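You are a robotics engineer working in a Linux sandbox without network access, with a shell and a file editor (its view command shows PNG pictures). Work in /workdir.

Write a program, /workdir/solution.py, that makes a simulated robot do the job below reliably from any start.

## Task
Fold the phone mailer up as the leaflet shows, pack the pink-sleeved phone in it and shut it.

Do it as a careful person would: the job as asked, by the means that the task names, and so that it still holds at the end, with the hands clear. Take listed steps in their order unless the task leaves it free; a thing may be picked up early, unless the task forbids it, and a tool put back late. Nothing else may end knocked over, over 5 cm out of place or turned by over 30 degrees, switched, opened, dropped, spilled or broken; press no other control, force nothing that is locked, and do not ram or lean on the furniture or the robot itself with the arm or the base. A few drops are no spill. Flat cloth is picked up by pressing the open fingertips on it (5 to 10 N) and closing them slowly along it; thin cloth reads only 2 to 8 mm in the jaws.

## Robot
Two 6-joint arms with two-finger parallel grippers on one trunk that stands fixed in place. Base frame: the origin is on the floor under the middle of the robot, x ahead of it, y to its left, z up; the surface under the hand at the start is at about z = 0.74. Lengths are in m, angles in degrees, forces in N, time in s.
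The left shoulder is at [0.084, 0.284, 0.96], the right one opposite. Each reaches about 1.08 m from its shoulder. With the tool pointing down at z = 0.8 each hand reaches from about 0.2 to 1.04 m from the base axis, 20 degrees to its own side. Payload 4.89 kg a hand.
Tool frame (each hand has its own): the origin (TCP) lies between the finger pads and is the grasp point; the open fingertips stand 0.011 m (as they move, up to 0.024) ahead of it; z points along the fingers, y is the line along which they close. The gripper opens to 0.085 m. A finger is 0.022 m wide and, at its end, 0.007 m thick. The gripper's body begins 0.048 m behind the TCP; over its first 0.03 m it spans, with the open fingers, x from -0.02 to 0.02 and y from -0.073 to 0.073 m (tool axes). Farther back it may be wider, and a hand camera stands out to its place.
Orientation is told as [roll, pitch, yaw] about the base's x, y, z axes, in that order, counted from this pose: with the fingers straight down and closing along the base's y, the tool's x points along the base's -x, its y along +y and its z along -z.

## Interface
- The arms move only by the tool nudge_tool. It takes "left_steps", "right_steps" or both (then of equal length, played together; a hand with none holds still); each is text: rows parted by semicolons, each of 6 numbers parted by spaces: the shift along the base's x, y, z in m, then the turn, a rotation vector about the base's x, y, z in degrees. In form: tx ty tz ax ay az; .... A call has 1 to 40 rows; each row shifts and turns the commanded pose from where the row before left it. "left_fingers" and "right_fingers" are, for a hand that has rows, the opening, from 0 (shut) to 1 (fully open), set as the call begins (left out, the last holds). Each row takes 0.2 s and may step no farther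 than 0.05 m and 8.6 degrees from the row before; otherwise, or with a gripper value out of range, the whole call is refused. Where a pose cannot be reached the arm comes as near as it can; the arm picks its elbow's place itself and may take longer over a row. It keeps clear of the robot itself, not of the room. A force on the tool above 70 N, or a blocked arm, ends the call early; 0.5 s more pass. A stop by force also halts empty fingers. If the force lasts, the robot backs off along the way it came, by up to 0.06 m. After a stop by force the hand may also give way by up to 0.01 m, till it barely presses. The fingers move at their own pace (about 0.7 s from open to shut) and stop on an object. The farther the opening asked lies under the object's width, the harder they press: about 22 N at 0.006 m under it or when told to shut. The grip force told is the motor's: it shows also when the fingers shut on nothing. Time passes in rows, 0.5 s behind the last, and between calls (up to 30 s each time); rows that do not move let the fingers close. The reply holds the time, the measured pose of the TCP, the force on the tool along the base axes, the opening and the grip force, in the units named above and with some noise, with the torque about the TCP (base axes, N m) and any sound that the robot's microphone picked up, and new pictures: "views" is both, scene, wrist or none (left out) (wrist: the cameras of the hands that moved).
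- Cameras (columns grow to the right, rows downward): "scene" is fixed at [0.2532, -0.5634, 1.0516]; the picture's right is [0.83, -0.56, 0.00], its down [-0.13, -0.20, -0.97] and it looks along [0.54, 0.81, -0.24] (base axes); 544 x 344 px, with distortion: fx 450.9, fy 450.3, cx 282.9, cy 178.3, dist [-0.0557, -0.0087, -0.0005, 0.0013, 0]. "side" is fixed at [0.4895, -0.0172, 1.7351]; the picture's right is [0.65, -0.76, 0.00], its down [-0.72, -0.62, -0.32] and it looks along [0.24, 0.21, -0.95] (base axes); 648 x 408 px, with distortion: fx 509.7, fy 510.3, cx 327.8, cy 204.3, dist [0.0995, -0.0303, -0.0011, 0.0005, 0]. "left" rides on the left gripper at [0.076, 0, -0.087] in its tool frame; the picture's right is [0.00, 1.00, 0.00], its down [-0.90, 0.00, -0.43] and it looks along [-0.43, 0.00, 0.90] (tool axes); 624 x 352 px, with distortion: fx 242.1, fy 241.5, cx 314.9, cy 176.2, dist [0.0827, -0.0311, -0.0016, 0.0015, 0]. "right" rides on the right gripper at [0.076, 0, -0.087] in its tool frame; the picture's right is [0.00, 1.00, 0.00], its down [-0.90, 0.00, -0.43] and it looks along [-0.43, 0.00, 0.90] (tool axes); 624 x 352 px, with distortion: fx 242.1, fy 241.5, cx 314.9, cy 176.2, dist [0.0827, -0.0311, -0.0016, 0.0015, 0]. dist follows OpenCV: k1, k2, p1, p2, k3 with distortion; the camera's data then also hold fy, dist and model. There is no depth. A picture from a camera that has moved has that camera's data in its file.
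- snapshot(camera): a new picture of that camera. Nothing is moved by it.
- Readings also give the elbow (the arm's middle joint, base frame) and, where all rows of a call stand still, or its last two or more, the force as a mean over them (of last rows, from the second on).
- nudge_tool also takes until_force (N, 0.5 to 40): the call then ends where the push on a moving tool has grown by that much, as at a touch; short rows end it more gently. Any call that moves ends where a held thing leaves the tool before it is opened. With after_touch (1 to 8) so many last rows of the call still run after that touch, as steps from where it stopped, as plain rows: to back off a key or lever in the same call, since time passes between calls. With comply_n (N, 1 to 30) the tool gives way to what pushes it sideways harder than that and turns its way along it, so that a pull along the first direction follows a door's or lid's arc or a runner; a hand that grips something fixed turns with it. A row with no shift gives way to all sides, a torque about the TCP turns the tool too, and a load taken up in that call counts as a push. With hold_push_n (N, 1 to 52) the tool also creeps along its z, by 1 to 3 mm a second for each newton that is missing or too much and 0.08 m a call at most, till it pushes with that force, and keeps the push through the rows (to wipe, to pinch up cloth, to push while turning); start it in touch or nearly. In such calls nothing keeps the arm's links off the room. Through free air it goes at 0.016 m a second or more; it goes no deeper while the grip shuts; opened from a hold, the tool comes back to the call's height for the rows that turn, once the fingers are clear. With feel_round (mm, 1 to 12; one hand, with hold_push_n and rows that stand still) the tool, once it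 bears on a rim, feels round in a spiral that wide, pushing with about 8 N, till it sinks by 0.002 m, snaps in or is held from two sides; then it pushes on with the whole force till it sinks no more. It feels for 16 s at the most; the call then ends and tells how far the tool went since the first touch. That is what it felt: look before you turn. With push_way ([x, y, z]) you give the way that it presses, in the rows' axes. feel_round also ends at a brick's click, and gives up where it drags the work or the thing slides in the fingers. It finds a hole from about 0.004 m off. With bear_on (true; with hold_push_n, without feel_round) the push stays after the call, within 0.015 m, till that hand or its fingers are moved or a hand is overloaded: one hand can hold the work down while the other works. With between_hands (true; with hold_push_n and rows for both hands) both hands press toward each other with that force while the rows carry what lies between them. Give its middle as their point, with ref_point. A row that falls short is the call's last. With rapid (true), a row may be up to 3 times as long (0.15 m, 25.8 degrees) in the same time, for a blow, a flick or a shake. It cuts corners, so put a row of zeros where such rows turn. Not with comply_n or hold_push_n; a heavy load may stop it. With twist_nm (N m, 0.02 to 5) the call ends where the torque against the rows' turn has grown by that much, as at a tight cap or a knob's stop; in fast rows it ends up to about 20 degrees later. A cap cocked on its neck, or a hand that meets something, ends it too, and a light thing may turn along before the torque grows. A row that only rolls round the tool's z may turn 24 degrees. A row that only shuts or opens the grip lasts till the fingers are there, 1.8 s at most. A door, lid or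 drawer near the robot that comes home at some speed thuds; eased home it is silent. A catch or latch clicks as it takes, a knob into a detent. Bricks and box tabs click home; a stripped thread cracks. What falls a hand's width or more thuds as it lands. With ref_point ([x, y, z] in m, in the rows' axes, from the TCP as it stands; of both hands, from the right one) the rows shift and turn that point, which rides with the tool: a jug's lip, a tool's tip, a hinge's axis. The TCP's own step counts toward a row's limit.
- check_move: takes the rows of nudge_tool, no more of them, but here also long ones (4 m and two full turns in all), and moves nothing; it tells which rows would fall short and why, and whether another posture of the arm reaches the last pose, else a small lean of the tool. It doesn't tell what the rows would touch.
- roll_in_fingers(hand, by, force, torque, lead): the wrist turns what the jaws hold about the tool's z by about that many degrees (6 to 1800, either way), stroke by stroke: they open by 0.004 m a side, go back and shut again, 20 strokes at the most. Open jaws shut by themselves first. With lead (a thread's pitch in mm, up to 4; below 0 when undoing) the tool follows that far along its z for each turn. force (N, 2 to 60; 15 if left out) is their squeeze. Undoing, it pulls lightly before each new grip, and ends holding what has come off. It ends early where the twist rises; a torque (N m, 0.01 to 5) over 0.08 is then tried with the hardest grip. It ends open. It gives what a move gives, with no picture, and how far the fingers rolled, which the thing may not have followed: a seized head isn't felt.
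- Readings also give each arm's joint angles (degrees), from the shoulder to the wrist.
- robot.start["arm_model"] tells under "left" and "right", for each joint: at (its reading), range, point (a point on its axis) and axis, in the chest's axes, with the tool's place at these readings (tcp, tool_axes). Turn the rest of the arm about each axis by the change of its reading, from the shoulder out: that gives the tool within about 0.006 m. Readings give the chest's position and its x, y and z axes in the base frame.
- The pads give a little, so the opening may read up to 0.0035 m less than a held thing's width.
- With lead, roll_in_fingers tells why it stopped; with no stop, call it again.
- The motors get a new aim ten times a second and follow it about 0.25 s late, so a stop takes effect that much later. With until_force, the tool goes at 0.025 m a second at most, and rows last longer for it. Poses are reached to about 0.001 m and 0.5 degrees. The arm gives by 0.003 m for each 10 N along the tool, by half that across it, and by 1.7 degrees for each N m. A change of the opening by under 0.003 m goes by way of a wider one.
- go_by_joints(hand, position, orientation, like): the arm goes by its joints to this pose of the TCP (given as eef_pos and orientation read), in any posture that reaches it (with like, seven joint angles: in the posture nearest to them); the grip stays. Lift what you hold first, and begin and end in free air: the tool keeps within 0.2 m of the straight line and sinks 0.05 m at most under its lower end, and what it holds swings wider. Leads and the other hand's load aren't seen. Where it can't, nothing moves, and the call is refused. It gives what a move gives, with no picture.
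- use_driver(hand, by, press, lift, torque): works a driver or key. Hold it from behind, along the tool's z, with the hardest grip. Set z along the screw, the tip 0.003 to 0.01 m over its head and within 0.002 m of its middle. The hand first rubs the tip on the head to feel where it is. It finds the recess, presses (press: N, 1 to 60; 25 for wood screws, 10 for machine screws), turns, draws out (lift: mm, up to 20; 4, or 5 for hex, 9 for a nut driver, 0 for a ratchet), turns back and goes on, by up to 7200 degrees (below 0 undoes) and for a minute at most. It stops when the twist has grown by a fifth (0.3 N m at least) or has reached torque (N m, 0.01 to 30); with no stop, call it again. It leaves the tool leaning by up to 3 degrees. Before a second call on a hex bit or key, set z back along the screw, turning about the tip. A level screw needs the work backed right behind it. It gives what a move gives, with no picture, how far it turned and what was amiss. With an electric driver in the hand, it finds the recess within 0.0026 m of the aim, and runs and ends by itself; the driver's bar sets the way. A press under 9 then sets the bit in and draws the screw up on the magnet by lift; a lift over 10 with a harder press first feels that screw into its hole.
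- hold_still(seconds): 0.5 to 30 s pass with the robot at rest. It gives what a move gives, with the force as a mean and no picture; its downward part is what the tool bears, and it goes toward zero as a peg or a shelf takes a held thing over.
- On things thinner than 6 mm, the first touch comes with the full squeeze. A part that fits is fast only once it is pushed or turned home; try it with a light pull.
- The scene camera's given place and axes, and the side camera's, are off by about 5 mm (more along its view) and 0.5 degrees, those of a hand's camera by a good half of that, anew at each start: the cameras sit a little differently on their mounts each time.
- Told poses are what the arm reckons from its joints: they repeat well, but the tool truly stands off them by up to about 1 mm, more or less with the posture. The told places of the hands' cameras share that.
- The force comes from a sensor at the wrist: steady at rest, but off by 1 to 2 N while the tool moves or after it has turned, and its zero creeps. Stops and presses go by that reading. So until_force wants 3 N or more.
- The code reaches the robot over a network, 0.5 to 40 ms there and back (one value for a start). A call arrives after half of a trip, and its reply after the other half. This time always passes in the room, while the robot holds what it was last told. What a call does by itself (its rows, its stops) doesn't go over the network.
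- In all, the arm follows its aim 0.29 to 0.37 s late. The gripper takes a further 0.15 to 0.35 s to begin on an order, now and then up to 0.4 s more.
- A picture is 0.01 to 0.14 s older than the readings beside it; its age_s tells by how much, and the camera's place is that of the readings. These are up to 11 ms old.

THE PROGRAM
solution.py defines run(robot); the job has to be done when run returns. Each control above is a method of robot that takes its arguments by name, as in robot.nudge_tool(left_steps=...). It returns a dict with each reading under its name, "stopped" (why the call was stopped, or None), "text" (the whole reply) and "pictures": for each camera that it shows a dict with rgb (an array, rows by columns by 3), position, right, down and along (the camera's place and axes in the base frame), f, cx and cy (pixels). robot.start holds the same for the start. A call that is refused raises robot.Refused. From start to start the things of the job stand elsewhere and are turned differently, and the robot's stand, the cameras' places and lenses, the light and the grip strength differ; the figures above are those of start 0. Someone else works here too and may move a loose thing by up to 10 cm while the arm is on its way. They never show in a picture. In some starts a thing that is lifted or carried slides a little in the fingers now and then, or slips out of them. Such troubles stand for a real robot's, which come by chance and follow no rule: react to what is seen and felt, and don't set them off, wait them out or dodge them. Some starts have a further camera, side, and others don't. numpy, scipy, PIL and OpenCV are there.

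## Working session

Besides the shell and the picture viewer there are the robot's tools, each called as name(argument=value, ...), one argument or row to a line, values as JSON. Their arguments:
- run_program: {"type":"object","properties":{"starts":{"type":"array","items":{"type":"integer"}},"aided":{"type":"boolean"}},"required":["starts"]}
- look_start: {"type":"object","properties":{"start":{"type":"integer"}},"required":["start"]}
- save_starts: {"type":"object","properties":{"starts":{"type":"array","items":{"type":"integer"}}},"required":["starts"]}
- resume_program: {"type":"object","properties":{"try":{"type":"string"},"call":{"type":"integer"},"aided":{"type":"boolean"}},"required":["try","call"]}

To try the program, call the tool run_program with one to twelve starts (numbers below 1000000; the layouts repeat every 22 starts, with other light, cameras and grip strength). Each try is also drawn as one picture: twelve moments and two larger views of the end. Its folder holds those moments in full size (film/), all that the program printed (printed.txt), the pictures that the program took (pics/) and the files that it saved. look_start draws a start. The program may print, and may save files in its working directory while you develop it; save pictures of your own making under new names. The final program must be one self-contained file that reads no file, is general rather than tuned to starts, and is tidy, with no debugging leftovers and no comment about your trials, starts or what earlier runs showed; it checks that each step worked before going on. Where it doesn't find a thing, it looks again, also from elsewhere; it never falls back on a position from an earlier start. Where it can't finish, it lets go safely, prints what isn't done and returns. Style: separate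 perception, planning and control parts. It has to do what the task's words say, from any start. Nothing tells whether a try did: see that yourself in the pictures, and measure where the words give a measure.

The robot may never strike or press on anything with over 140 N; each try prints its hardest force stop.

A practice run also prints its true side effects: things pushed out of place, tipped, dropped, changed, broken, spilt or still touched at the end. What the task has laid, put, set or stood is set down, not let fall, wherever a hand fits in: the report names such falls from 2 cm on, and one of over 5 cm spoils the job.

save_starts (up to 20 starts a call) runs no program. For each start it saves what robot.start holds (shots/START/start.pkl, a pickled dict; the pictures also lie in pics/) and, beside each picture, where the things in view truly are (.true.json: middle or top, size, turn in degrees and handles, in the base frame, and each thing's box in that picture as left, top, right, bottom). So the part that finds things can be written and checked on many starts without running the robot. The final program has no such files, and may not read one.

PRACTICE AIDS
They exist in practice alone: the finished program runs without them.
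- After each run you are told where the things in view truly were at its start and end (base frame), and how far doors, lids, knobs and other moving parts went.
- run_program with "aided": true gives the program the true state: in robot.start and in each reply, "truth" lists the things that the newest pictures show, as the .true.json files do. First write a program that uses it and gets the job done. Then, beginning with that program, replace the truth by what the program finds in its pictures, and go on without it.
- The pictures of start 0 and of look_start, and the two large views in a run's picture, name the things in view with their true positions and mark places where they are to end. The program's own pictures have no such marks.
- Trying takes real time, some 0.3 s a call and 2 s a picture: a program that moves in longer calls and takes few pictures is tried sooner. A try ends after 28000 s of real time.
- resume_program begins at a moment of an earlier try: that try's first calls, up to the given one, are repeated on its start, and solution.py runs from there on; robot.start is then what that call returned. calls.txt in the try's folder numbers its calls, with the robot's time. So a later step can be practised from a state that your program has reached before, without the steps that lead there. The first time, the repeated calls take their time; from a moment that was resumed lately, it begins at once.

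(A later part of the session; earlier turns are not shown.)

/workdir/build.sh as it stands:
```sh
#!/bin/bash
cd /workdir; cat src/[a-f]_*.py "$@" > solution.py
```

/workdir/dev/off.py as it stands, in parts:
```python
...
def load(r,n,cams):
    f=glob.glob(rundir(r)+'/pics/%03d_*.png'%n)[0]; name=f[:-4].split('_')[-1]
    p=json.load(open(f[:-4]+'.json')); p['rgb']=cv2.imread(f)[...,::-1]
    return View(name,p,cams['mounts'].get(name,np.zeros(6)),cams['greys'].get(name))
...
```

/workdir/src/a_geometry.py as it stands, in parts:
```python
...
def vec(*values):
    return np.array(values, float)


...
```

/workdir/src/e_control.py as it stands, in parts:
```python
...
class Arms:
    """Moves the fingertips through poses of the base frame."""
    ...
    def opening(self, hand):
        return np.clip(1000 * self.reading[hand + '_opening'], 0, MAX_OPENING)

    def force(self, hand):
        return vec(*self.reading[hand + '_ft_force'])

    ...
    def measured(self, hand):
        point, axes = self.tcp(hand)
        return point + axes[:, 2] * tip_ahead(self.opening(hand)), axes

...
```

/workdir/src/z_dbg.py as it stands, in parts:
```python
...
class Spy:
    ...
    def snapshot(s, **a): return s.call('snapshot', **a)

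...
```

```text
truly, at the end (base frame, m): phone mailer middle [0.669, 0.053, 0.741], turned -92.0 degrees; pink-sleeved phone middle [0.668, 0.054, 0.753], turned 178.0 degrees; phone mailer inside top [0.673, 0.053, 0.743], turned -92.0 degrees; phone mailer left front ear middle [0.639, 0.154, 0.767], turned to 90.0 degrees (shut 90.0, open 0.0); phone mailer left wall top middle [0.673, 0.153, 0.795], turned to 88.4 degrees (shut 90.0, open 0.0); phone mailer front wall middle [0.609, 0.056, 0.768], turned to 88.6 degrees (shut 90.0, open 0.0); phone mailer tuck flap middle [0.613, 0.056, 0.769], turned to 90.0 degrees (shut 90.0, open 0.0); phone mailer left lid wing middle [0.671, 0.142, 0.775], turned to 100.5 degrees (shut 90.0, open 0.0); phone mailer left outer wall middle [0.673, 0.157, 0.768], turned to 89.5 degrees (shut 90.0, open 0.0); phone mailer left inner wall middle [0.673, 0.15, 0.769], turned to 90.8 degrees (shut 90.0, open 0.0); phone mailer right front ear middle [0.631, -0.045, 0.767], turned to 89.5 degrees (shut 90.0, open 0.0); phone mailer lid middle [0.669, 0.053, 0.794], turned to 89.5 degrees (shut 90.0, open 0.0); phone mailer right wall top middle [0.665, -0.047, 0.795], turned to 86.7 degrees (shut 90.0, open 0.0); phone mailer left back ear middle [0.705, 0.152, 0.766], turned to 90.1 degrees (shut 90.0, open 0.0); phone mailer right outer wall middle [0.665, -0.05, 0.768], turned to 89.5 degrees (shut 90.0, open 0.0); phone mailer right lid wing middle [0.664, -0.035, 0.775], turned to 100.4 degrees (shut 90.0, open 0.0)
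truly, parts that move: phone mailer left inner wall turns from 90 (shut) to 0 (open) degrees: 0 at the start, 0 to 108.5 on the way, 90.8 at the end; phone mailer front wall turns from 90 (shut) to 0 (open) degrees: 0 at the start, 0 to 150.1 on the way, 88.6 at the end; phone mailer right front ear turns from 90 (shut) to 0 (open) degrees: -0 at the start, -42.7 to 161 on the way, 89.5 at the end; phone mailer left front ear turns from 90 (shut) to 0 (open) degrees: -0 at the start, -42.7 to 159 on the way, 90 at the end; phone mailer left wall top turns from 90 (shut) to 0 (open) degrees: 0 at the start, -1 to 98.3 on the way, 88.4 at the end; phone mailer left outer wall turns from 90 (shut) to 0 (open) degrees: -0 at the start, -0.1 to 90.7 on the way, 89.5 at the end; phone mailer right outer wall turns from 90 (shut) to 0 (open) degrees: -0 at the start, -0.1 to 90.9 on the way, 89.5 at the end; phone mailer right wall top turns from 90 (shut) to 0 (open) degrees: 0 at the start, 0 to 98.8 on the way, 86.7 at the end
The phone is packed and the mailer is shut.

start 239: the program ran to its end; ended at 823 s after 387 calls; force stops 0; side effects: none; picture: runs/058_start239/film.png
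truly, at the start (base frame, m): phone mailer middle [0.716, 0.064, 0.741], turned -65.0 degrees; pink-sleeved phone middle [0.769, 0.411, 0.75], turned 91.0 degrees; phone mailer inside top [0.719, 0.066, 0.743], turned -65.0 degrees; phone mailer left inner wall middle [0.637, 0.236, 0.741], turned to 0.0 degrees (shut 90.0, open 0.0); phone mailer front wall middle [0.638, 0.029, 0.741], turned to 0.0 degrees (shut 90.0, open 0.0); phone mailer left wall top middle [0.649, 0.209, 0.741], turned to 0.0 degrees (shut 90.0, open 0.0); phone mailer right front ear middle [0.692, -0.085, 0.741], turned to -0.0 degrees (shut 90.0, open 0.0); phone mailer left outer wall middle [0.661, 0.182, 0.741], turned to -0.0 degrees (shut 90.0, open 0.0); phone mailer left back ear middle [0.74, 0.214, 0.741], turned to 0.0 degrees (shut 90.0, open 0.0); phone mailer left front ear middle [0.586, 0.143, 0.741], turned to -0.0 degrees (shut 90.0, open 0.0); phone mailer right outer wall middle [0.77, -0.054, 0.741], turned to -0.0 degrees (shut 90.0, open 0.0); phone mailer right wall top middle [0.782, -0.081, 0.741], turned to 0.0 degrees (shut 90.0, open 0.0); phone mailer right inner wall middle [0.795, -0.108, 0.741], turned to 0.0 degrees (shut 90.0, open 0.0); phone mailer left lid wing middle [0.825, 0.237, 0.741], turned to 0.0 degrees (shut 90.0, open 0.0); phone mailer back wall middle [0.793, 0.1, 0.741], turned to -0.0 degrees (shut 90.0, open 0.0); phone mailer right back ear middle [0.845, -0.015, 0.741], turned to 0.0 degrees (shut 90.0, open 0.0)
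truly, at the end (base frame, m): phone mailer middle [0.679, 0.031, 0.741], turned -88.0 degrees; pink-sleeved phone middle [0.678, 0.036, 0.753], turned 2.0 degrees; phone mailer inside top [0.683, 0.031, 0.743], turned -88.0 degrees; phone mailer left front ear middle [0.641, 0.13, 0.768], turned to 89.6 degrees (shut 90.0, open 0.0); phone mailer left wall top middle [0.676, 0.131, 0.795], turned to 88.0 degrees (shut 90.0, open 0.0); phone mailer left lid wing middle [0.675, 0.119, 0.775], turned to 100.6 degrees (shut 90.0, open 0.0); phone mailer front wall middle [0.619, 0.029, 0.768], turned to 87.5 degrees (shut 90.0, open 0.0); phone mailer tuck flap middle [0.623, 0.029, 0.77], turned to 90.4 degrees (shut 90.0, open 0.0); phone mailer left outer wall middle [0.675, 0.135, 0.768], turned to 89.5 degrees (shut 90.0, open 0.0); phone mailer left inner wall middle [0.676, 0.127, 0.769], turned to 91.2 degrees (shut 90.0, open 0.0); phone mailer right front ear middle [0.649, -0.07, 0.768], turned to 89.5 degrees (shut 90.0, open 0.0); phone mailer right wall top middle [0.683, -0.069, 0.795], turned to 87.6 degrees (shut 90.0, open 0.0); phone mailer lid middle [0.68, 0.031, 0.794], turned to 89.0 degrees (shut 90.0, open 0.0); phone mailer left back ear middle [0.708, 0.132, 0.766], turned to 89.6 degrees (shut 90.0, open 0.0); phone mailer right lid wing middle [0.681, -0.057, 0.775], turned to 100.7 degrees (shut 90.0, open 0.0); phone mailer right outer wall middle [0.683, -0.072, 0.768], turned to 89.5 degrees (shut 90.0, open 0.0)
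truly, parts that move: phone mailer left inner wall turns from 90 (shut) to 0 (open) degrees: 0 at the start, 0 to 99 on the way, 91.2 at the end; phone mailer front wall turns from 90 (shut) to 0 (open) degrees: 0 at the start, 0 to 149.3 on the way, 87.5 at the end; phone mailer left wall top turns from 90 (shut) to 0 (open) degrees: 0 at the start, -0.6 to 98.6 on the way, 88 at the end; phone mailer right front ear turns from 90 (shut) to 0 (open) degrees: -0 at the start, -39.4 to 160.1 on the way, 89.5 at the end; phone mailer left outer wall turns from 90 (shut) to 0 (open) degrees: -0 at the start, -0.1 to 90.8 on the way, 89.5 at the end; phone mailer left back ear turns from 90 (shut) to 0 (open) degrees: 0 at the start, -50.4 to 164.5 on the way, 89.6 at the end; phone mailer left front ear turns from 90 (shut) to 0 (open) degrees: -0 at the start, -39.4 to 158.8 on the way, 89.6 at the end; phone mailer right outer wall turns from 90 (shut) to 0 (open) degrees: -0 at the start, -0 to 91 on the way, 89.5 at the end
The phone is packed and the mailer is shut.

start 240: the program ran to its end; ended at 841 s after 398 calls; force stops 0; side effects: none; picture: runs/058_start240/film.png
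truly, at the start (base frame, m): phone mailer middle [0.75, 0.047, 0.741], turned -71.0 degrees; pink-sleeved phone middle [0.863, 0.332, 0.75], turned 100.0 degrees; phone mailer inside top [0.754, 0.048, 0.743], turned -71.0 degrees; phone mailer right front ear middle [0.712, -0.099, 0.741], turned to -0.0 degrees (shut 90.0, open 0.0); phone mailer left inner wall middle [0.688, 0.226, 0.741], turned to 0.0 degrees (shut 90.0, open 0.0); phone mailer left wall top middle [0.697, 0.198, 0.741], turned to 0.0 degrees (shut 90.0, open 0.0); phone mailer right wall top middle [0.802, -0.104, 0.741], turned to 0.0 degrees (shut 90.0, open 0.0); phone mailer right inner wall middle [0.812, -0.132, 0.741], turned to 0.0 degrees (shut 90.0, open 0.0); phone mailer right outer wall middle [0.793, -0.076, 0.741], turned to -0.0 degrees (shut 90.0, open 0.0); phone mailer front wall middle [0.669, 0.019, 0.741], turned to 0.0 degrees (shut 90.0, open 0.0); phone mailer left outer wall middle [0.707, 0.17, 0.741], turned to -0.0 degrees (shut 90.0, open 0.0); phone mailer left front ear middle [0.629, 0.138, 0.741], turned to -0.0 degrees (shut 90.0, open 0.0); phone mailer left back ear middle [0.788, 0.194, 0.741], turned to 0.0 degrees (shut 90.0, open 0.0); phone mailer right back ear middle [0.871, -0.044, 0.741], turned to 0.0 degrees (shut 90.0, open 0.0); phone mailer left lid wing middle [0.875, 0.209, 0.741], turned to 0.0 degrees (shut 90.0, open 0.0); phone mailer back wall middle [0.831, 0.075, 0.741], turned to -0.0 degrees (shut 90.0, open 0.0)
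truly, at the end (base frame, m): phone mailer middle [0.677, 0.043, 0.741], turned -93.0 degrees; pink-sleeved phone middle [0.676, 0.041, 0.753], turned 178.0 degrees; phone mailer inside top [0.681, 0.043, 0.743], turned -93.0 degrees; phone mailer left front ear middle [0.648, 0.144, 0.767], turned to 89.8 degrees (shut 90.0, open 0.0); phone mailer left wall top middle [0.681, 0.143, 0.795], turned to 87.7 degrees (shut 90.0, open 0.0); phone mailer tuck flap middle [0.62, 0.046, 0.771], turned to 91.0 degrees (shut 90.0, open 0.0); phone mailer front wall middle [0.617, 0.046, 0.768], turned to 88.9 degrees (shut 90.0, open 0.0); phone mailer left lid wing middle [0.679, 0.132, 0.776], turned to 100.5 degrees (shut 90.0, open 0.0); phone mailer left outer wall middle [0.681, 0.147, 0.768], turned to 89.5 degrees (shut 90.0, open 0.0); phone mailer left inner wall middle [0.681, 0.139, 0.769], turned to 91.5 degrees (shut 90.0, open 0.0); phone mailer right front ear middle [0.639, -0.055, 0.767], turned to 89.5 degrees (shut 90.0, open 0.0); phone mailer right wall top middle [0.672, -0.057, 0.795], turned to 88.5 degrees (shut 90.0, open 0.0); phone mailer lid middle [0.677, 0.043, 0.795], turned to 88.5 degrees (shut 90.0, open 0.0); phone mailer right outer wall middle [0.672, -0.06, 0.768], turned to 89.5 degrees (shut 90.0, open 0.0); phone mailer right lid wing middle [0.671, -0.045, 0.776], turned to 100.4 degrees (shut 90.0, open 0.0); phone mailer right inner wall middle [0.673, -0.053, 0.769], turned to 90.7 degrees (shut 90.0, open 0.0)
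truly, parts that move: phone mailer right front ear turns from 90 (shut) to 0 (open) degrees: -0 at the start, -42 to 158.8 on the way, 89.5 at the end; phone mailer left inner wall turns from 90 (shut) to 0 (open) degrees: 0 at the start, 0 to 100.4 on the way, 91.5 at the end; phone mailer left wall top turns from 90 (shut) to 0 (open) degrees: 0 at the start, 0 to 98.5 on the way, 87.7 at the end; phone mailer right wall top turns from 90 (shut) to 0 (open) degrees: 0 at the start, 0 to 98.6 on the way, 88.5 at the end; phone mailer right inner wall turns from 90 (shut) to 0 (open) degrees: 0 at the start, 0 to 101.2 on the way, 90.7 at the end; phone mailer right outer wall turns from 90 (shut) to 0 (open) degrees: -0 at the start, -0 to 90.9 on the way, 89.5 at the end; phone mailer front wall turns from 90 (shut) to 0 (open) degrees: 0 at the start, 0 to 150 on the way, 88.9 at the end; phone mailer left outer wall turns from 90 (shut) to 0 (open) degrees: -0 at the start, -0.1 to 90.8 on the way, 89.5 at the end
The phone is packed and the mailer is shut.
```

```bash
cd /workdir && ls runs/058_start230/pics/*.png | awk -F/ '{print $4}' | tr '\n' ' '; echo; grep -n "" runs/058_start230/calls.txt | sed -n 335,400p | cut -c1-170
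```

```text
000_left.png 000_right.png 000_scene.png 000_side.png 001_left.png 002_right.png 003_scene.png 008_left.png 012_left.png 029_right.png 042_right.png 047_left.png 051_left.png 054_left.png 058_left.png 070_right.png 074_right.png 077_right.png 081_right.png 094_right.png 104_right.png 132_right.png 141_right.png 164_right.png 174_right.png 203_left.png 213_left.png 282_right.png 291_right.png 354_left.png 364_left.png 395_left.png 407_left.png 421_left.png 424_left.png 427_left.png 430_left.png 433_left.png 436_left.png 437_scene.png 440_left.png 443_left.png 446_left.png 449_left.png 452_left.png 455_left.png 458_left.png 461_left.png 464_left.png 467_left.png 470_left.png 473_left.png 477_left.png 480_left.png 483_left.png 486_left.png 489_left.png 492_left.png 495_left.png 498_left.png 501_left.png 504_left.png 507_left.png 510_left.png 513_left.png 516_left.png 519_left.png 522_left.png 526_left.png 529_left.png 532_left.png 535_left.png 538_left.png 541_left.png 544_left.png 547_left.png 550_left.png 553_left.png 556_left.png 559_left.png 562_left.png 565_left.png 568_left.png 573_right.png 577_left.png 580_left.png 583_left.png 587_right.png 591_left.png 594_left.png 597_left.png 601_right.png 605_left.png 608_left.png 611_left.png 615_right.png 620_left.png 623_left.png 626_left.png 630_right.png 634_left.png 637_left.png 640_left.png 644_right.png 648_left.png 651_left.png 654_left.png 658_right.png 663_left.png 666_left.png 669_left.png 673_right.png 677_left.png 680_left.png 683_left.png 687_right.png 691_left.png 694_left.png 697_left.png 701_right.png 705_left.png 708_left.png 712_left.png 
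335:335 707.8 s nudge_tool
336:336 709.3 s nudge_tool
337:337 711.3 s nudge_tool
338:338 714.4 s nudge_tool
339:339 717.6 s nudge_tool
340:340 718.9 s nudge_tool
341:341 721.0 s nudge_tool
342:342 725.1 s nudge_tool
343:343 726.4 s nudge_tool
344:344 729.0 s nudge_tool
345:345 732.9 s nudge_tool
346:346 734.4 s nudge_tool
347:347 736.1 s nudge_tool
348:348 738.2 s nudge_tool
349:349 741.0 s nudge_tool
350:350 742.1 s nudge_tool
351:351 742.1 s snapshot
352:352 743.9 s nudge_tool
353:353 745.0 s nudge_tool
354:354 746.8 s nudge_tool
355:355 749.2 s nudge_tool
356:356 751.4 s nudge_tool
357:357 752.3 s nudge_tool
358:358 753.8 s nudge_tool
359:359 755.5 s nudge_tool
360:360 757.2 s nudge_tool
361:361 758.3 s nudge_tool
362:362 758.3 s snapshot
363:363 760.1 s nudge_tool
364:364 761.2 s nudge_tool
365:365 763.1 s nudge_tool
366:366 765.5 s nudge_tool
367:367 766.9 s nudge_tool
368:368 771.8 s nudge_tool
369:369 773.9 s nudge_tool
370:370 776.4 s nudge_tool
371:371 777.8 s nudge_tool
372:372 779.5 s nudge_tool
373:373 782.6 s nudge_tool
374:374 783.7 s nudge_tool
375:375 783.7 s snapshot
376:376 784.7 s nudge_tool
377:377 785.8 s nudge_tool
378:378 785.8 s snapshot
379:379 786.7 s nudge_tool
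380:380 787.8 s nudge_tool
381:381 787.8 s snapshot
382:382 788.8 s nudge_tool
383:383 789.8 s nudge_tool
384:384 789.8 s snapshot
385:385 790.8 s nudge_tool
386:386 791.9 s nudge_tool
387:387 791.9 s snapshot
388:388 792.8 s nudge_tool
389:389 793.9 s nudge_tool
390:390 793.9 s snapshot
391:391 794.0 s snapshot
392:392 795.9 s nudge_tool
393:393 797.0 s nudge_tool
394:394 797.0 s snapshot
395:395 799.9 s nudge_tool
396:396 801.0 s nudge_tool
397:397 801.0 s snapshot
398:398 802.0 s nudge_tool
399:399 803.0 s nudge_tool
400:400 803.0 s snapshot
```

View /workdir/runs/058_start230/film.png

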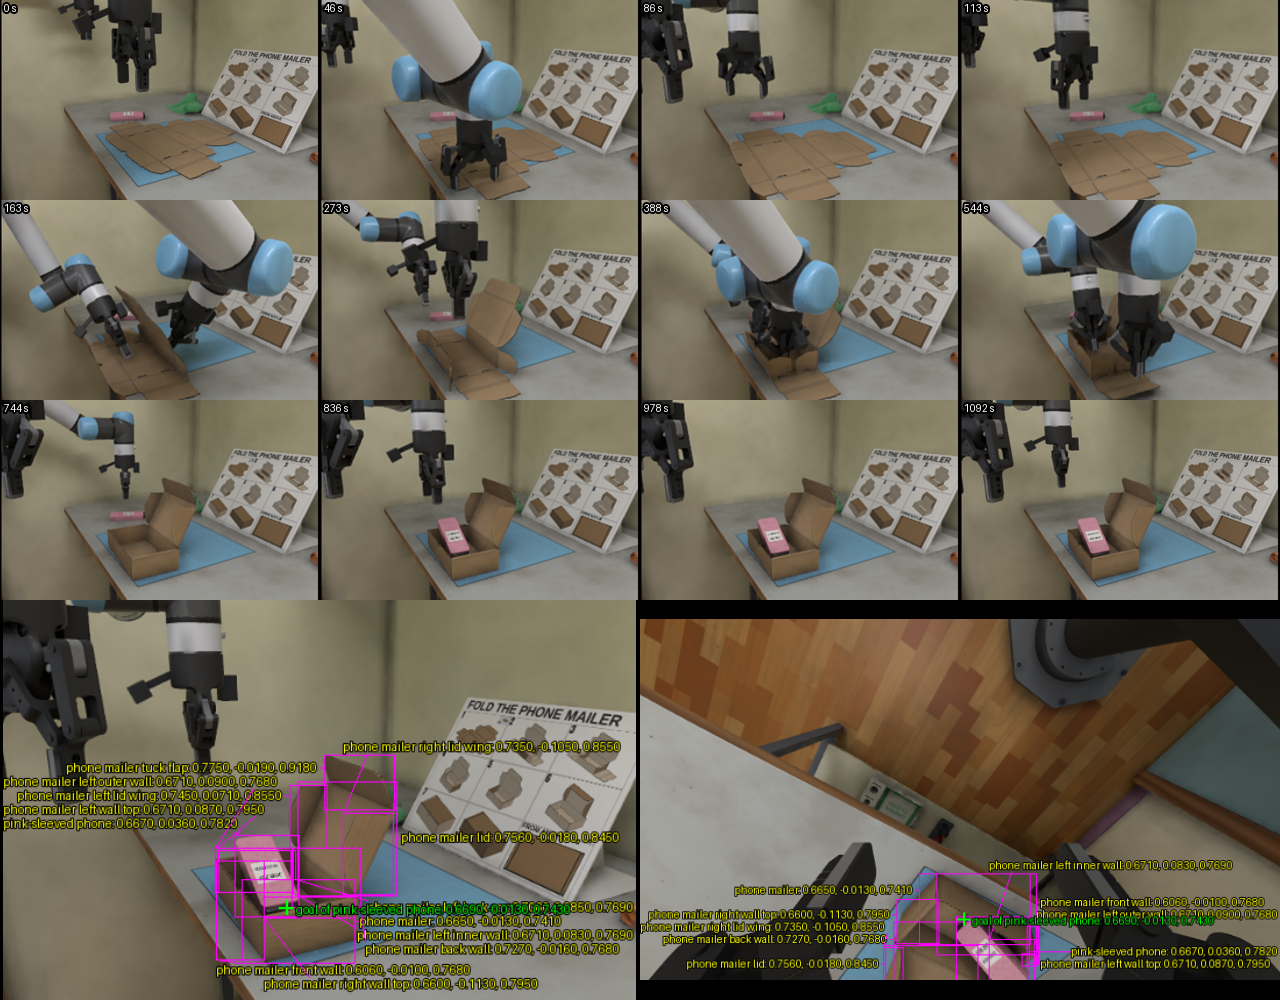

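```bash
cd /workdir && python3 - <<'E'
from PIL import Image, ImageDraw
import json
ns=['354_left','364_left','395_left','407_left','421_left','437_scene']
W,H=624,352
im=Image.new('RGB',(W*2,H*3))
for i,n in enumerate(ns):
    t=Image.open(f'runs/058_start230/pics/{n}.png').convert('RGB')
    ImageDraw.Draw(t).text((5,5),n,fill=(255,0,0))
    im.paste(t,((i%2)*W,(i//2)*H))
    print(n, json.load(open(f'runs/058_start230/pics/{n}.json')).get('position'))
im.save('tmp/p230.png')
E
ls runs/058_start230; ls src dev; cat dbg.sh; cat src/z_dbg.py | head -120
```

```text
354_left [0.5398, 0.1536, 1.0196]
364_left [0.5392, 0.1534, 1.0197]
395_left [0.6083, 0.3404, 1.0767]
407_left [0.6115, 0.3393, 1.0773]
421_left [0.5201, -0.0067, 1.007]
437_scene [0.4041, -0.6084, 1.0619]
calls.txt
film
film.png
pics
printed.txt
solution.py
dev:
cases.py
diag.py
dry.py
e1.py
e2.py
e3.py
e4.py
e5.py
e6.py
e7.py
fake.py
gaps.py
lg.sh
lib.py
low.py
off.py
ops.py
ops_v1.py
reach.py
rect.py
search.py
show.py
shutgap.py
shutview.py
sub.py
tile.py
tplan.py
trk2.py
tsee.py

src:
a_geometry.py
b_see.py
c_paths.py
d_plan.py
e_control.py
f_job.py
z_dbg.py
#!/bin/bash
# dbg.sh VERBOSE [STOP_AT [RUNDIR STEP]]
cd /workdir; python3 - "$@" <<'P'
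import sys,pickle,base64,glob
a=sys.argv[1:]; s=open('src/z_dbg.py').read().replace('VERBOSE = 0','VERBOSE = '+a[0])
if len(a)>1: s=s.replace('STOP_AT = 99','STOP_AT = '+a[1])
if len(a)>2:
    d=glob.glob('runs/%s*'%a[2])[0]; n,st=pickle.load(open(glob.glob(d+'/**/states.pkl',recursive=True)[0],'rb'))[int(a[3])]
    s=s.replace('STATE = None','STATE = %r'%base64.b64encode(st)); print('resume',d,'call',n)
open('tmp/z.py','w').write(s)
P
./build.sh tmp/z.py; python3 -c "import ast;ast.parse(open('solution.py').read())"


# ---------------------------------------------------------------- practice only
import base64, pickle, traceback
np.set_printoptions(precision=1, suppress=True, linewidth=200)
STATE = None
STOP_AT = 99
VERBOSE = 0
INJECT = 1


class Spy:
    def __init__(s, robot):
        s.r, s.start, s.Refused, s.n, s.truth, s.fresh, s.old = robot, robot.start, robot.Refused, 0, {}, set(), {}
        s.note(robot.start); s.logged = {}

    def note(s, rep):
        tr = rep.get('truth') or []
        s.fresh = {t['name'] for t in tr} if rep.get('pictures') else s.fresh
        s.truth.update({t['name']: t for t in tr})
        return rep

    def call(s, name, **a):
        s.n += 1
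        rep = s.note(getattr(s.r, name)(**a))
        for l in rep['text'].split('\n'):
            if l.startswith('heard') or l.startswith('stopped') and 'until_force' not in a and 'left the tool' not in l or 'short' in l:
                print('   !!%d' % s.n, l.replace('the commanded pose is now the measured one', '')[:90])
        s.log(name, a, rep)
        return rep

    def log(s, name, a, rep):
        j = s.job; out = '%d %s' % (s.n, name[0])
        if name != 'snapshot':
            A = Arms.__new__(Arms); A.reading = rep
            hs = [h for h in HANDS if h + '_steps' in a] or (j.hands()[:1])
            out += ' %s%s F%s o%.0f H%s' % (hs[0][0], fm(j.box.from_base(A.measured(hs[0])[0])), fm(A.force(hs[0]) @ j.box.axes), A.opening(hs[0]), fm(A.force(other(hs[0])) @ j.box.axes))
        for t in rep.get('truth') or []:
            n = t['name']
            if 'now' in t and abs(t['now'] - s.logged.get(n, 0)) > 1.5:
                s.logged[n] = t['now']; out += ' %s=%.0f' % (''.join(w[0] for w in n[13:].split()).upper(), t['now'])
        if name == 'snapshot': out += ' ' + s.err(j)
        if rep.get('stopped'): out += ' STOP ' + rep['stopped'][:60]
        open('log.txt', 'a').write(out + '\n')

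    def nudge_tool(s, **a): return s.call('nudge_tool', **a)
    def hold_still(s, **a): return s.call('hold_still', **a)
    def snapshot(s, **a): return s.call('snapshot', **a)

    def frame(s):
        m = s.truth.get('phone mailer')
        if not m: return None
        L = {'front wall': (0, -59), 'back wall': (0, 59), 'left outer wall': (-103, 0), 'right outer wall': (103, 0)}
        P = [(L[n[13:]], t['pivot'][:2]) for n, t in s.truth.items() if n[13:] in L and n in s.fresh] + [((0, 0), m['centre'][:2])]
        a = np.array([complex(*p[0]) for p in P]) / 1000; c = np.array([complex(*p[1]) for p in P])
        r = ((c - c.mean()) * np.conj(a - a.mean())).sum() + 1e-2 * np.exp(1j * np.radians(m['yaw'])); r /= abs(r); o = c.mean() - r * a.mean()
        return Frame((o.real * 1000, o.imag * 1000, 740), np.degrees(np.angle(r)))

    def angles(s, job):
        if 'truth' not in s.start and not s.truth: return ''
        try: s.snapshot(camera=s.__dict__.get('cam', 'side'))
        except s.Refused: s.cam = 'scene'; s.n -= 1; s.snapshot(camera='scene')
        ch = []
        for n in sorted(s.fresh):
            t = s.truth[n]
            if 'now' in t and abs(t['now'] - s.old.get(n, 0)) > 1.5:
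                s.old[n] = t['now']; ch.append('%s=%.0f' % (''.join(w[0] for w in n[13:].split()).upper(), t['now']))
        return s.err(job) + ' ' + ' '.join(ch)

    def err(s, job):
        f = s.frame()
        return '' if f is None else 'err(%.1f %.1f %.1f)' % (*f.from_base(job.box.origin)[:2], wrap(job.box.yaw - f.yaw))


def fm(v): return '(' + ' '.join('%.1f' % x for x in v) + ')'


_fit = fit_edges
def fit_edges(*a):
    out = _fit(*a); fit_edges.n = out[1]
    return out


class Debug(Job):
    def track_box(s, view, d, a):
        fr = lambda f: f and (f.origin, f.yaw)
        case = [view.name, {k: v for k, v in view.picture.items()}, view.mount, view.grey, fr(s.box), s.flat, list(s.rolled), d, a, fr(s.spy.frame())]
        ok = super().track_box(view, d, a)
        pickle.dump(case + [ok, fr(s.box)], open('case%04d.pkl' % (s.spy.n * 4 + (d > 100) + 2 * (d > 30)), 'wb'))
        if VERBOSE or not ok: print('   track%d' % s.spy.n, view.name[0], d, fit_edges.n, ok, s.spy.err(s))
        return ok

    def perform(s, moves):
        super().perform(moves)
        pick = (3, 4, 5, 8, 10, 11, 14, 16)[int(abs(s.spy.start['right_eef_pos'][0]) * 1e4) % 8]
        if INJECT and s.step == pick and s.step not in (5, 16) and not s.__dict__.get('injected'):
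            s.injected = True
            raise Trouble('injected in step %d' % s.step)

    def work(s, *moves):
        for m in moves:
            if s.step == 3 and VERBOSE and len(m.poses) == 6 and m.speed == 15:
                for p in m.poses: super().work(Move([p], speed=15))
            elif s.step == 16 and VERBOSE and len(m.poses) > 10:
                for i in range(0, len(m.poses), 2): super().work(Move(m.poses[i:i + 2], speed=m.speed))
            else:
                super().work(m)
            if VERBOSE > 1:
                s.spy.angles(s)

    def pin(s, kind):
        ok = super().pin(kind); h = s.holder[0]
        if VERBOSE or not ok: print('   pin', ok, fm(s.box.from_base(s.arms.measured(h)[0])), fm(s.arms.force(h) @ s.box.axes))
        return ok

    def hold(s, kind):
        n = s.spy.n; super().hold(kind)
        if s.spy.n > n and s.spy.truth:
            old = dict(s.spy.old); s.spy.angles(s); s.spy.old = old
```

View /workdir/tmp/p230.png

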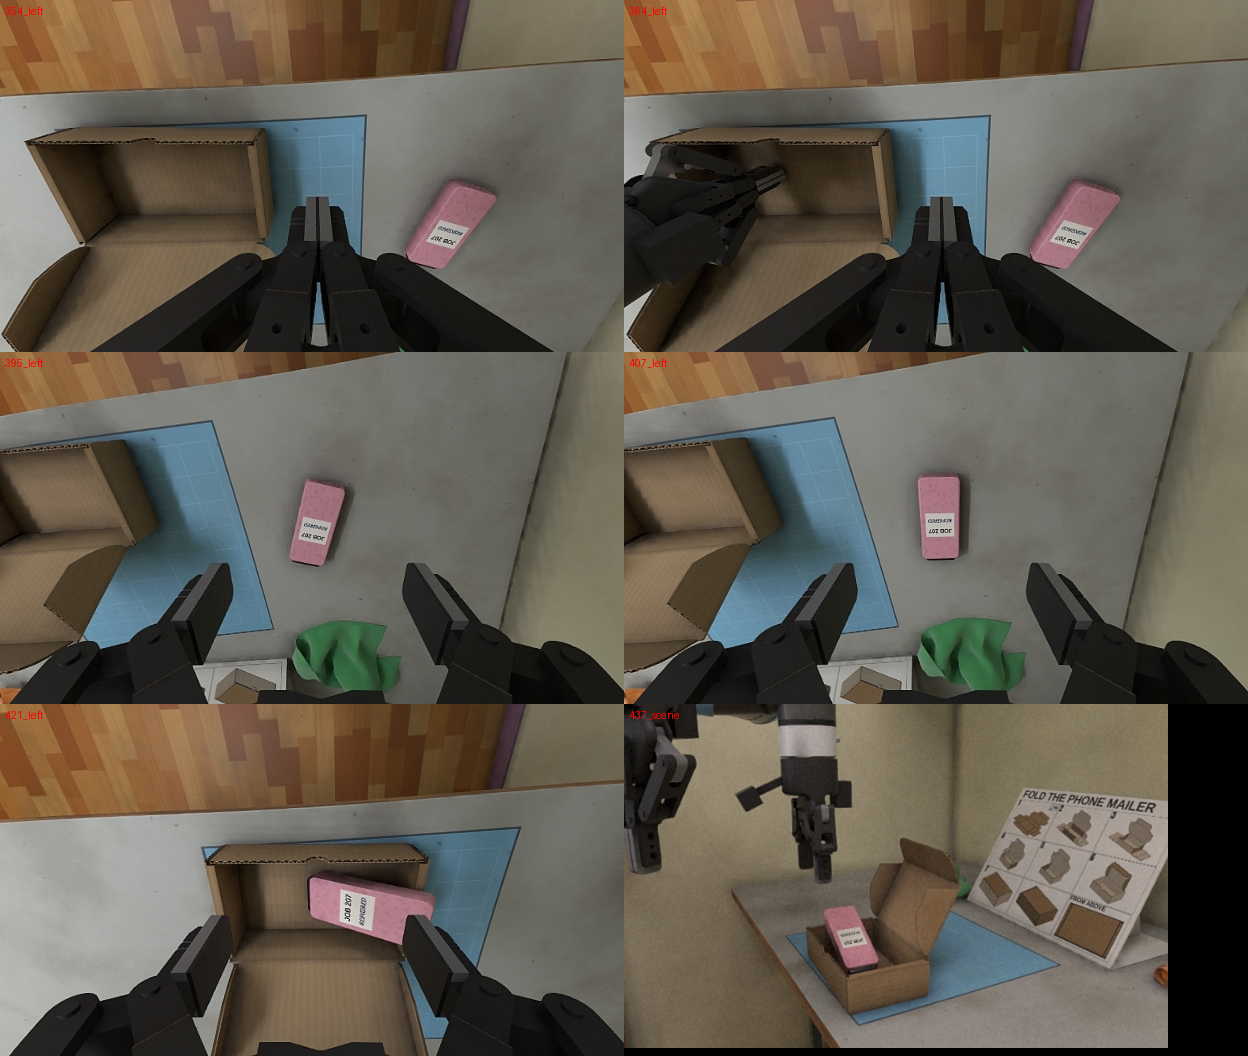

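```bash
cd /workdir && sed -n 120,200p src/z_dbg.py; cat dev/sub.py; cat > tmp/z1.py <<'E'


# ---------------------------------------------------------------- practice only
np.set_printoptions(precision=1, suppress=True, linewidth=200)
def run(robot):
    import pickle
    arms = Arms(robot)
    print(robot.start['text'][:900])
    def see(tag):
        rep = robot.snapshot(camera='left')
        pickle.dump((rep['pictures']['left'], arms.measured('left'), [t for t in rep['truth']]), open(tag + '.pkl', 'wb'))
        p, ax = arms.measured('left')
        for t in rep['truth']:
            if 'pink' in t['name']:
                print(tag, {k: v for k, v in t.items() if k != 'box'})
                print('   phone from tips, tool axes', (1000 * vec(*t['centre']) - p) @ ax, 'F', arms.force('left'), 'open', arms.opening('left'), robot.start['left_wrist_torque'])
        robot.snapshot(camera='scene')
    see('a')
E
./build.sh tmp/z1.py
```

```text
    def press_ear(s, end):
        ok = super().press_ear(end)
        if not ok: print('   ear not felt', end, s.spy.angles(s))
        return ok

    def is_packed(s, phone):
        print('   in box', fm(s.box.from_base(phone.origin)), '%.1f' % ((phone.yaw - s.box.yaw + 90) % 180 - 90))
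        return super().is_packed(phone)

    def drag(s, goal):
        if VERBOSE: print('   drag', fm(s.box.gap(goal)))
        return super().drag(goal)

    def carry(s, goal):
        if VERBOSE: print('   carry', fm(s.box.gap(goal)))
        return super().carry(goal)

    def transfer_phone(s, hand, take, put, above):
        t = s.spy.truth.get('pink-sleeved phone')
        ok = super().transfer_phone(hand, take, put, above)
        print('   phone', hand, ok, fm(s.phone.origin), t and fm([*(s.phone.origin[:2] - 1000 * vec(*t['centre'][:2])), (s.phone.yaw - t['yaw']) % 180 - 90]))
        return ok


def run(robot):
    spy = Spy(robot); job = Debug(spy); job.spy = spy; spy.job = job; first = 0
    if STATE:
        first, spy.n, spy.old, mine, arms, cams = pickle.loads(base64.b64decode(STATE))
        tables = mine.pop('table')
        mine['box'], mine['phone'] = (f and Frame(*f) for f in (mine['box'], mine['phone']))
        frames = {}
        mine['stations'] = mine['stations'] and [Station(frames.setdefault(k, Frame(*f)), a, b) for k, f, a, b in mine['stations']]
        mine['holder'] = mine['holder'] and (mine['holder'][0], globals()[mine['holder'][1]])
        job.table = tables and Table(Frame(*tables[0]), *tables[1:], None)
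        job.__dict__.update(mine); job.arms.__dict__.update(arms); job.cameras.__dict__.update(cams)
    todo = job.steps(); states = {}
    try:
        for i, (name, f) in list(enumerate(todo))[first:STOP_AT]:
            fr = lambda f: f and (f.origin, f.yaw)
            mine = {k: v for k, v in job.__dict__.items() if k not in ('arms', 'cameras', 'views', 'spy')}
            mine.update(box=fr(job.box), phone=fr(job.phone), table=job.table and (fr(job.table.edge), job.table.first, job.table.last),
                        stations=job.stations and [(id(x.frame), fr(x.frame), x.side, x.hand) for x in job.stations], holder=job.holder and (job.holder[0], job.holder[1].__name__))
            states[i] = spy.n, pickle.dumps((i, spy.n, spy.old, mine, {k: v for k, v in job.arms.__dict__.items() if k not in ('robot', 'reading')}, {k: v for k, v in job.cameras.__dict__.items() if k != 'robot'}))
            pickle.dump(states, open('states.pkl', 'wb'))
            n0 = spy.n; job.step = i; open('log.txt', 'a').write('# %d %s\n' % (i, name)); job.attempt(f)
            if i == 0: print('plan', *['%s%+d %s' % (x.hand[0], x.side, fm([*x.frame.origin[:2], x.frame.yaw])) for j, x in enumerate(job.stations) if j == 0 or x.frame is not job.stations[0].frame])
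            if i == 2: print('calib', fit_edges.n, 'z %.1f' % job.box.origin[2], *[k[0] + fm(v) for k, v in job.cameras.mounts.items()])
            if spy.truth and 'other side' not in name and i > 1: print('%d@%d' % (i, n0), name.split()[-2], name.split()[-1], spy.angles(job))
        print('DONE t=%.0f' % job.arms.reading['time_s'])
    except (Trouble, robot.Refused) as trouble:
        print('TROUBLE in step', i, '@%d' % n0, name, 'call', spy.n, ':', trouble, spy.angles(job))
    job.let_go()
def sub(p,*pairs):
    s=open('/workdir/src/'+p).read()
    for a,b in pairs:
        assert s.count(a)==1,(p,a,s.count(a))
        s=s.replace(a,b)
    open('/workdir/src/'+p,'w').write(s)
```

resume_program(
  try="058_start230",
  call=368,
  aided=true,
)

```text
start 230: the program ran to its end; ended at 772 s after 2 calls; force stops 0; side effects: post phone is still touched; picture: runs/059_start230/film.png
truly, at the start (base frame, m): phone mailer middle [0.745, 0.048, 0.741], turned -83.0 degrees; pink-sleeved phone middle [0.76, 0.317, 0.75], turned -111.0 degrees; phone mailer inside top [0.749, 0.048, 0.743], turned -83.0 degrees; phone mailer right front ear middle [0.678, -0.088, 0.741], turned to -0.0 degrees (shut 90.0, open 0.0); phone mailer right inner wall middle [0.769, -0.14, 0.741], turned to 0.0 degrees (shut 90.0, open 0.0); phone mailer right wall top middle [0.765, -0.111, 0.741], turned to 0.0 degrees (shut 90.0, open 0.0); phone mailer right outer wall middle [0.762, -0.081, 0.741], turned to -0.0 degrees (shut 90.0, open 0.0); phone mailer front wall middle [0.661, 0.037, 0.741], turned to 0.0 degrees (shut 90.0, open 0.0); phone mailer right back ear middle [0.845, -0.067, 0.741], turned to 0.0 degrees (shut 90.0, open 0.0);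 phone mailer left inner wall middle [0.722, 0.235, 0.741], turned to 0.0 degrees (shut 90.0, open 0.0); phone mailer left wall top middle [0.725, 0.206, 0.741], turned to 0.0 degrees (shut 90.0, open 0.0); phone mailer back wall middle [0.83, 0.059, 0.741], turned to -0.0 degrees (shut 90.0, open 0.0); phone mailer left front ear middle [0.646, 0.162, 0.741], turned to -0.0 degrees (shut 90.0, open 0.0); phone mailer left outer wall middle [0.729, 0.177, 0.741], turned to -0.0 degrees (shut 90.0, open 0.0); phone mailer right lid wing middle [0.929, -0.041, 0.741], turned to 0.0 degrees (shut 90.0, open 0.0); phone mailer left back ear middle [0.813, 0.183, 0.741], turned to 0.0 degrees (shut 90.0, open 0.0)
truly, at the end (base frame, m): phone mailer middle [0.665, -0.013, 0.741], turned -93.0 degrees; pink-sleeved phone middle [0.638, 0.042, 0.834], turned -179.0 degrees; phone mailer inside top [0.669, -0.013, 0.743], turned -93.0 degrees; phone mailer front wall middle [0.606, -0.01, 0.768], turned to 89.8 degrees (shut 90.0, open 0.0); phone mailer lid middle [0.756, -0.018, 0.845], turned to -21.6 degrees (shut 90.0, open 0.0); phone mailer right wall top middle [0.66, -0.113, 0.795], turned to 87.1 degrees (shut 90.0, open 0.0); phone mailer left wall top middle [0.671, 0.087, 0.795], turned to 88.6 degrees (shut 90.0, open 0.0); phone mailer back wall middle [0.727, -0.016, 0.768], turned to 84.3 degrees (shut 90.0, open 0.0); phone mailer right inner wall middle [0.66, -0.109, 0.769], turned to 92.1 degrees (shut 90.0, open 0.0); phone mailer left inner wall middle [0.67, 0.083, 0.769], turned to 90.6 degrees (shut 90.0, open 0.0); phone mailer right front ear middle [0.627, -0.111, 0.767], turned to 89.5 degrees (shut 90.0, open 0.0); phone mailer left front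 ear middle [0.638, 0.089, 0.767], turned to 89.5 degrees (shut 90.0, open 0.0); phone mailer right lid wing middle [0.735, -0.105, 0.855], turned to 101.1 degrees (shut 90.0, open 0.0); phone mailer left lid wing middle [0.745, 0.071, 0.855], turned to 101.1 degrees (shut 90.0, open 0.0); phone mailer right outer wall middle [0.66, -0.116, 0.768], turned to 89.4 degrees (shut 90.0, open 0.0); phone mailer left outer wall middle [0.671, 0.09, 0.768], turned to 89.4 degrees (shut 90.0, open 0.0)
truly, parts that move: phone mailer right front ear turns from 90 (shut) to 0 (open) degrees: -0 at the start, -43.5 to 160.9 on the way, 89.5 at the end; phone mailer right inner wall turns from 90 (shut) to 0 (open) degrees: 0 at the start, 0 to 109.9 on the way, 92.1 at the end; phone mailer right wall top turns from 90 (shut) to 0 (open) degrees: 0 at the start, -0.6 to 98.5 on the way, 87.1 at the end; phone mailer right outer wall turns from 90 (shut) to 0 (open) degrees: -0 at the start, -0.1 to 90.8 on the way, 89.4 at the end; phone mailer front wall turns from 90 (shut) to 0 (open) degrees: 0 at the start, 0 to 150.4 on the way, 89.8 at the end; phone mailer right back ear turns from 90 (shut) to 0 (open) degrees: 0 at the start, -49.7 to 163.3 on the way, 89.5 at the end; phone mailer left inner wall turns from 90 (shut) to 0 (open) degrees: 0 at the start, 0 to 99 on the way, 90.6 at the end; phone mailer left wall top turns from 90 (shut) to 0 (open) degrees: 0 at the start, -0.5 to 98.9 on the way, 88.6 at the end
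time_s: 771.8
left_eef_pos: [0.6388, -0.0123, 0.8525]
left_orientation: [-0.2, 0.1, -92.9]
left_ft_force: [-1.1, -1.8, -3.6]
left_wrist_torque: [0.07, -0.12, -0.02]
left_opening: 0.0564
left_finger_force: 41.4
left_joint angles: [26.1, 39.4, 0.0, 80.2, 119.4, 90.0, -66.9]
left_elbow: [0.2989, 0.2953, 1.289]
right_eef_pos: [0.3926, -0.1976, 1.0044]
right_orientation: [-0.2, 0.1, 33.5]
right_ft_force: [-0.1, -0.9, -1.2]
right_wrist_torque: [0.16, 0.0, -0.01]
right_opening: 0.0
right_finger_force: 33.6
right_joint angles: [14.3, -12.6, 0.0, 121.7, 109.1, 90.2, -19.2]
right_elbow: [-0.0321, -0.436, 1.3752]
left joints allow a turn about the tool's z of: [100.0, -240.0]
chest position: [-0.0, -0.0001, 0.96]
chest axes: [[1.0, -0.0001, -0.0001], [0.0001, 1.0, 0.0], [0.0001, 0.0, 1.0]]
a {'name': 'pink-sleeved phone', 'centre': [0.638, 0.042, 0.834], 'size': [0.056, 0.134, 0.021], 'yaw': -179.0, 'tilt': 0, 'foot_top_z': [0.824, 0.845]}
   phone from tips, tool axes [54.2 -3.5 -1.1] F [-1.1 -1.8 -3.6] open 56.4 [0.07, -0.12, -0.02]
```

```bash
cd /workdir; cp tmp/good_057.py solution.py; ls runs/059_start230 runs/059_start230/pics | grep -v json; python3 - <<'E'
from PIL import Image
import glob
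ps=sorted(glob.glob('runs/059_start230/pics/*.png'))[-2:]
im=Image.new('RGB',(624+544,352))
x=0
for p in ps:
    t=Image.open(p); im.paste(t,(x,0)); x+=t.width
im.save('tmp/h.png'); print(ps)
E
```

```text
runs/059_start230:
a.pkl
calls.txt
film
film.png
pics
printed.txt
solution.py

runs/059_start230/pics:
415_left.png
416_scene.png
['runs/059_start230/pics/415_left.png', 'runs/059_start230/pics/416_scene.png']
```

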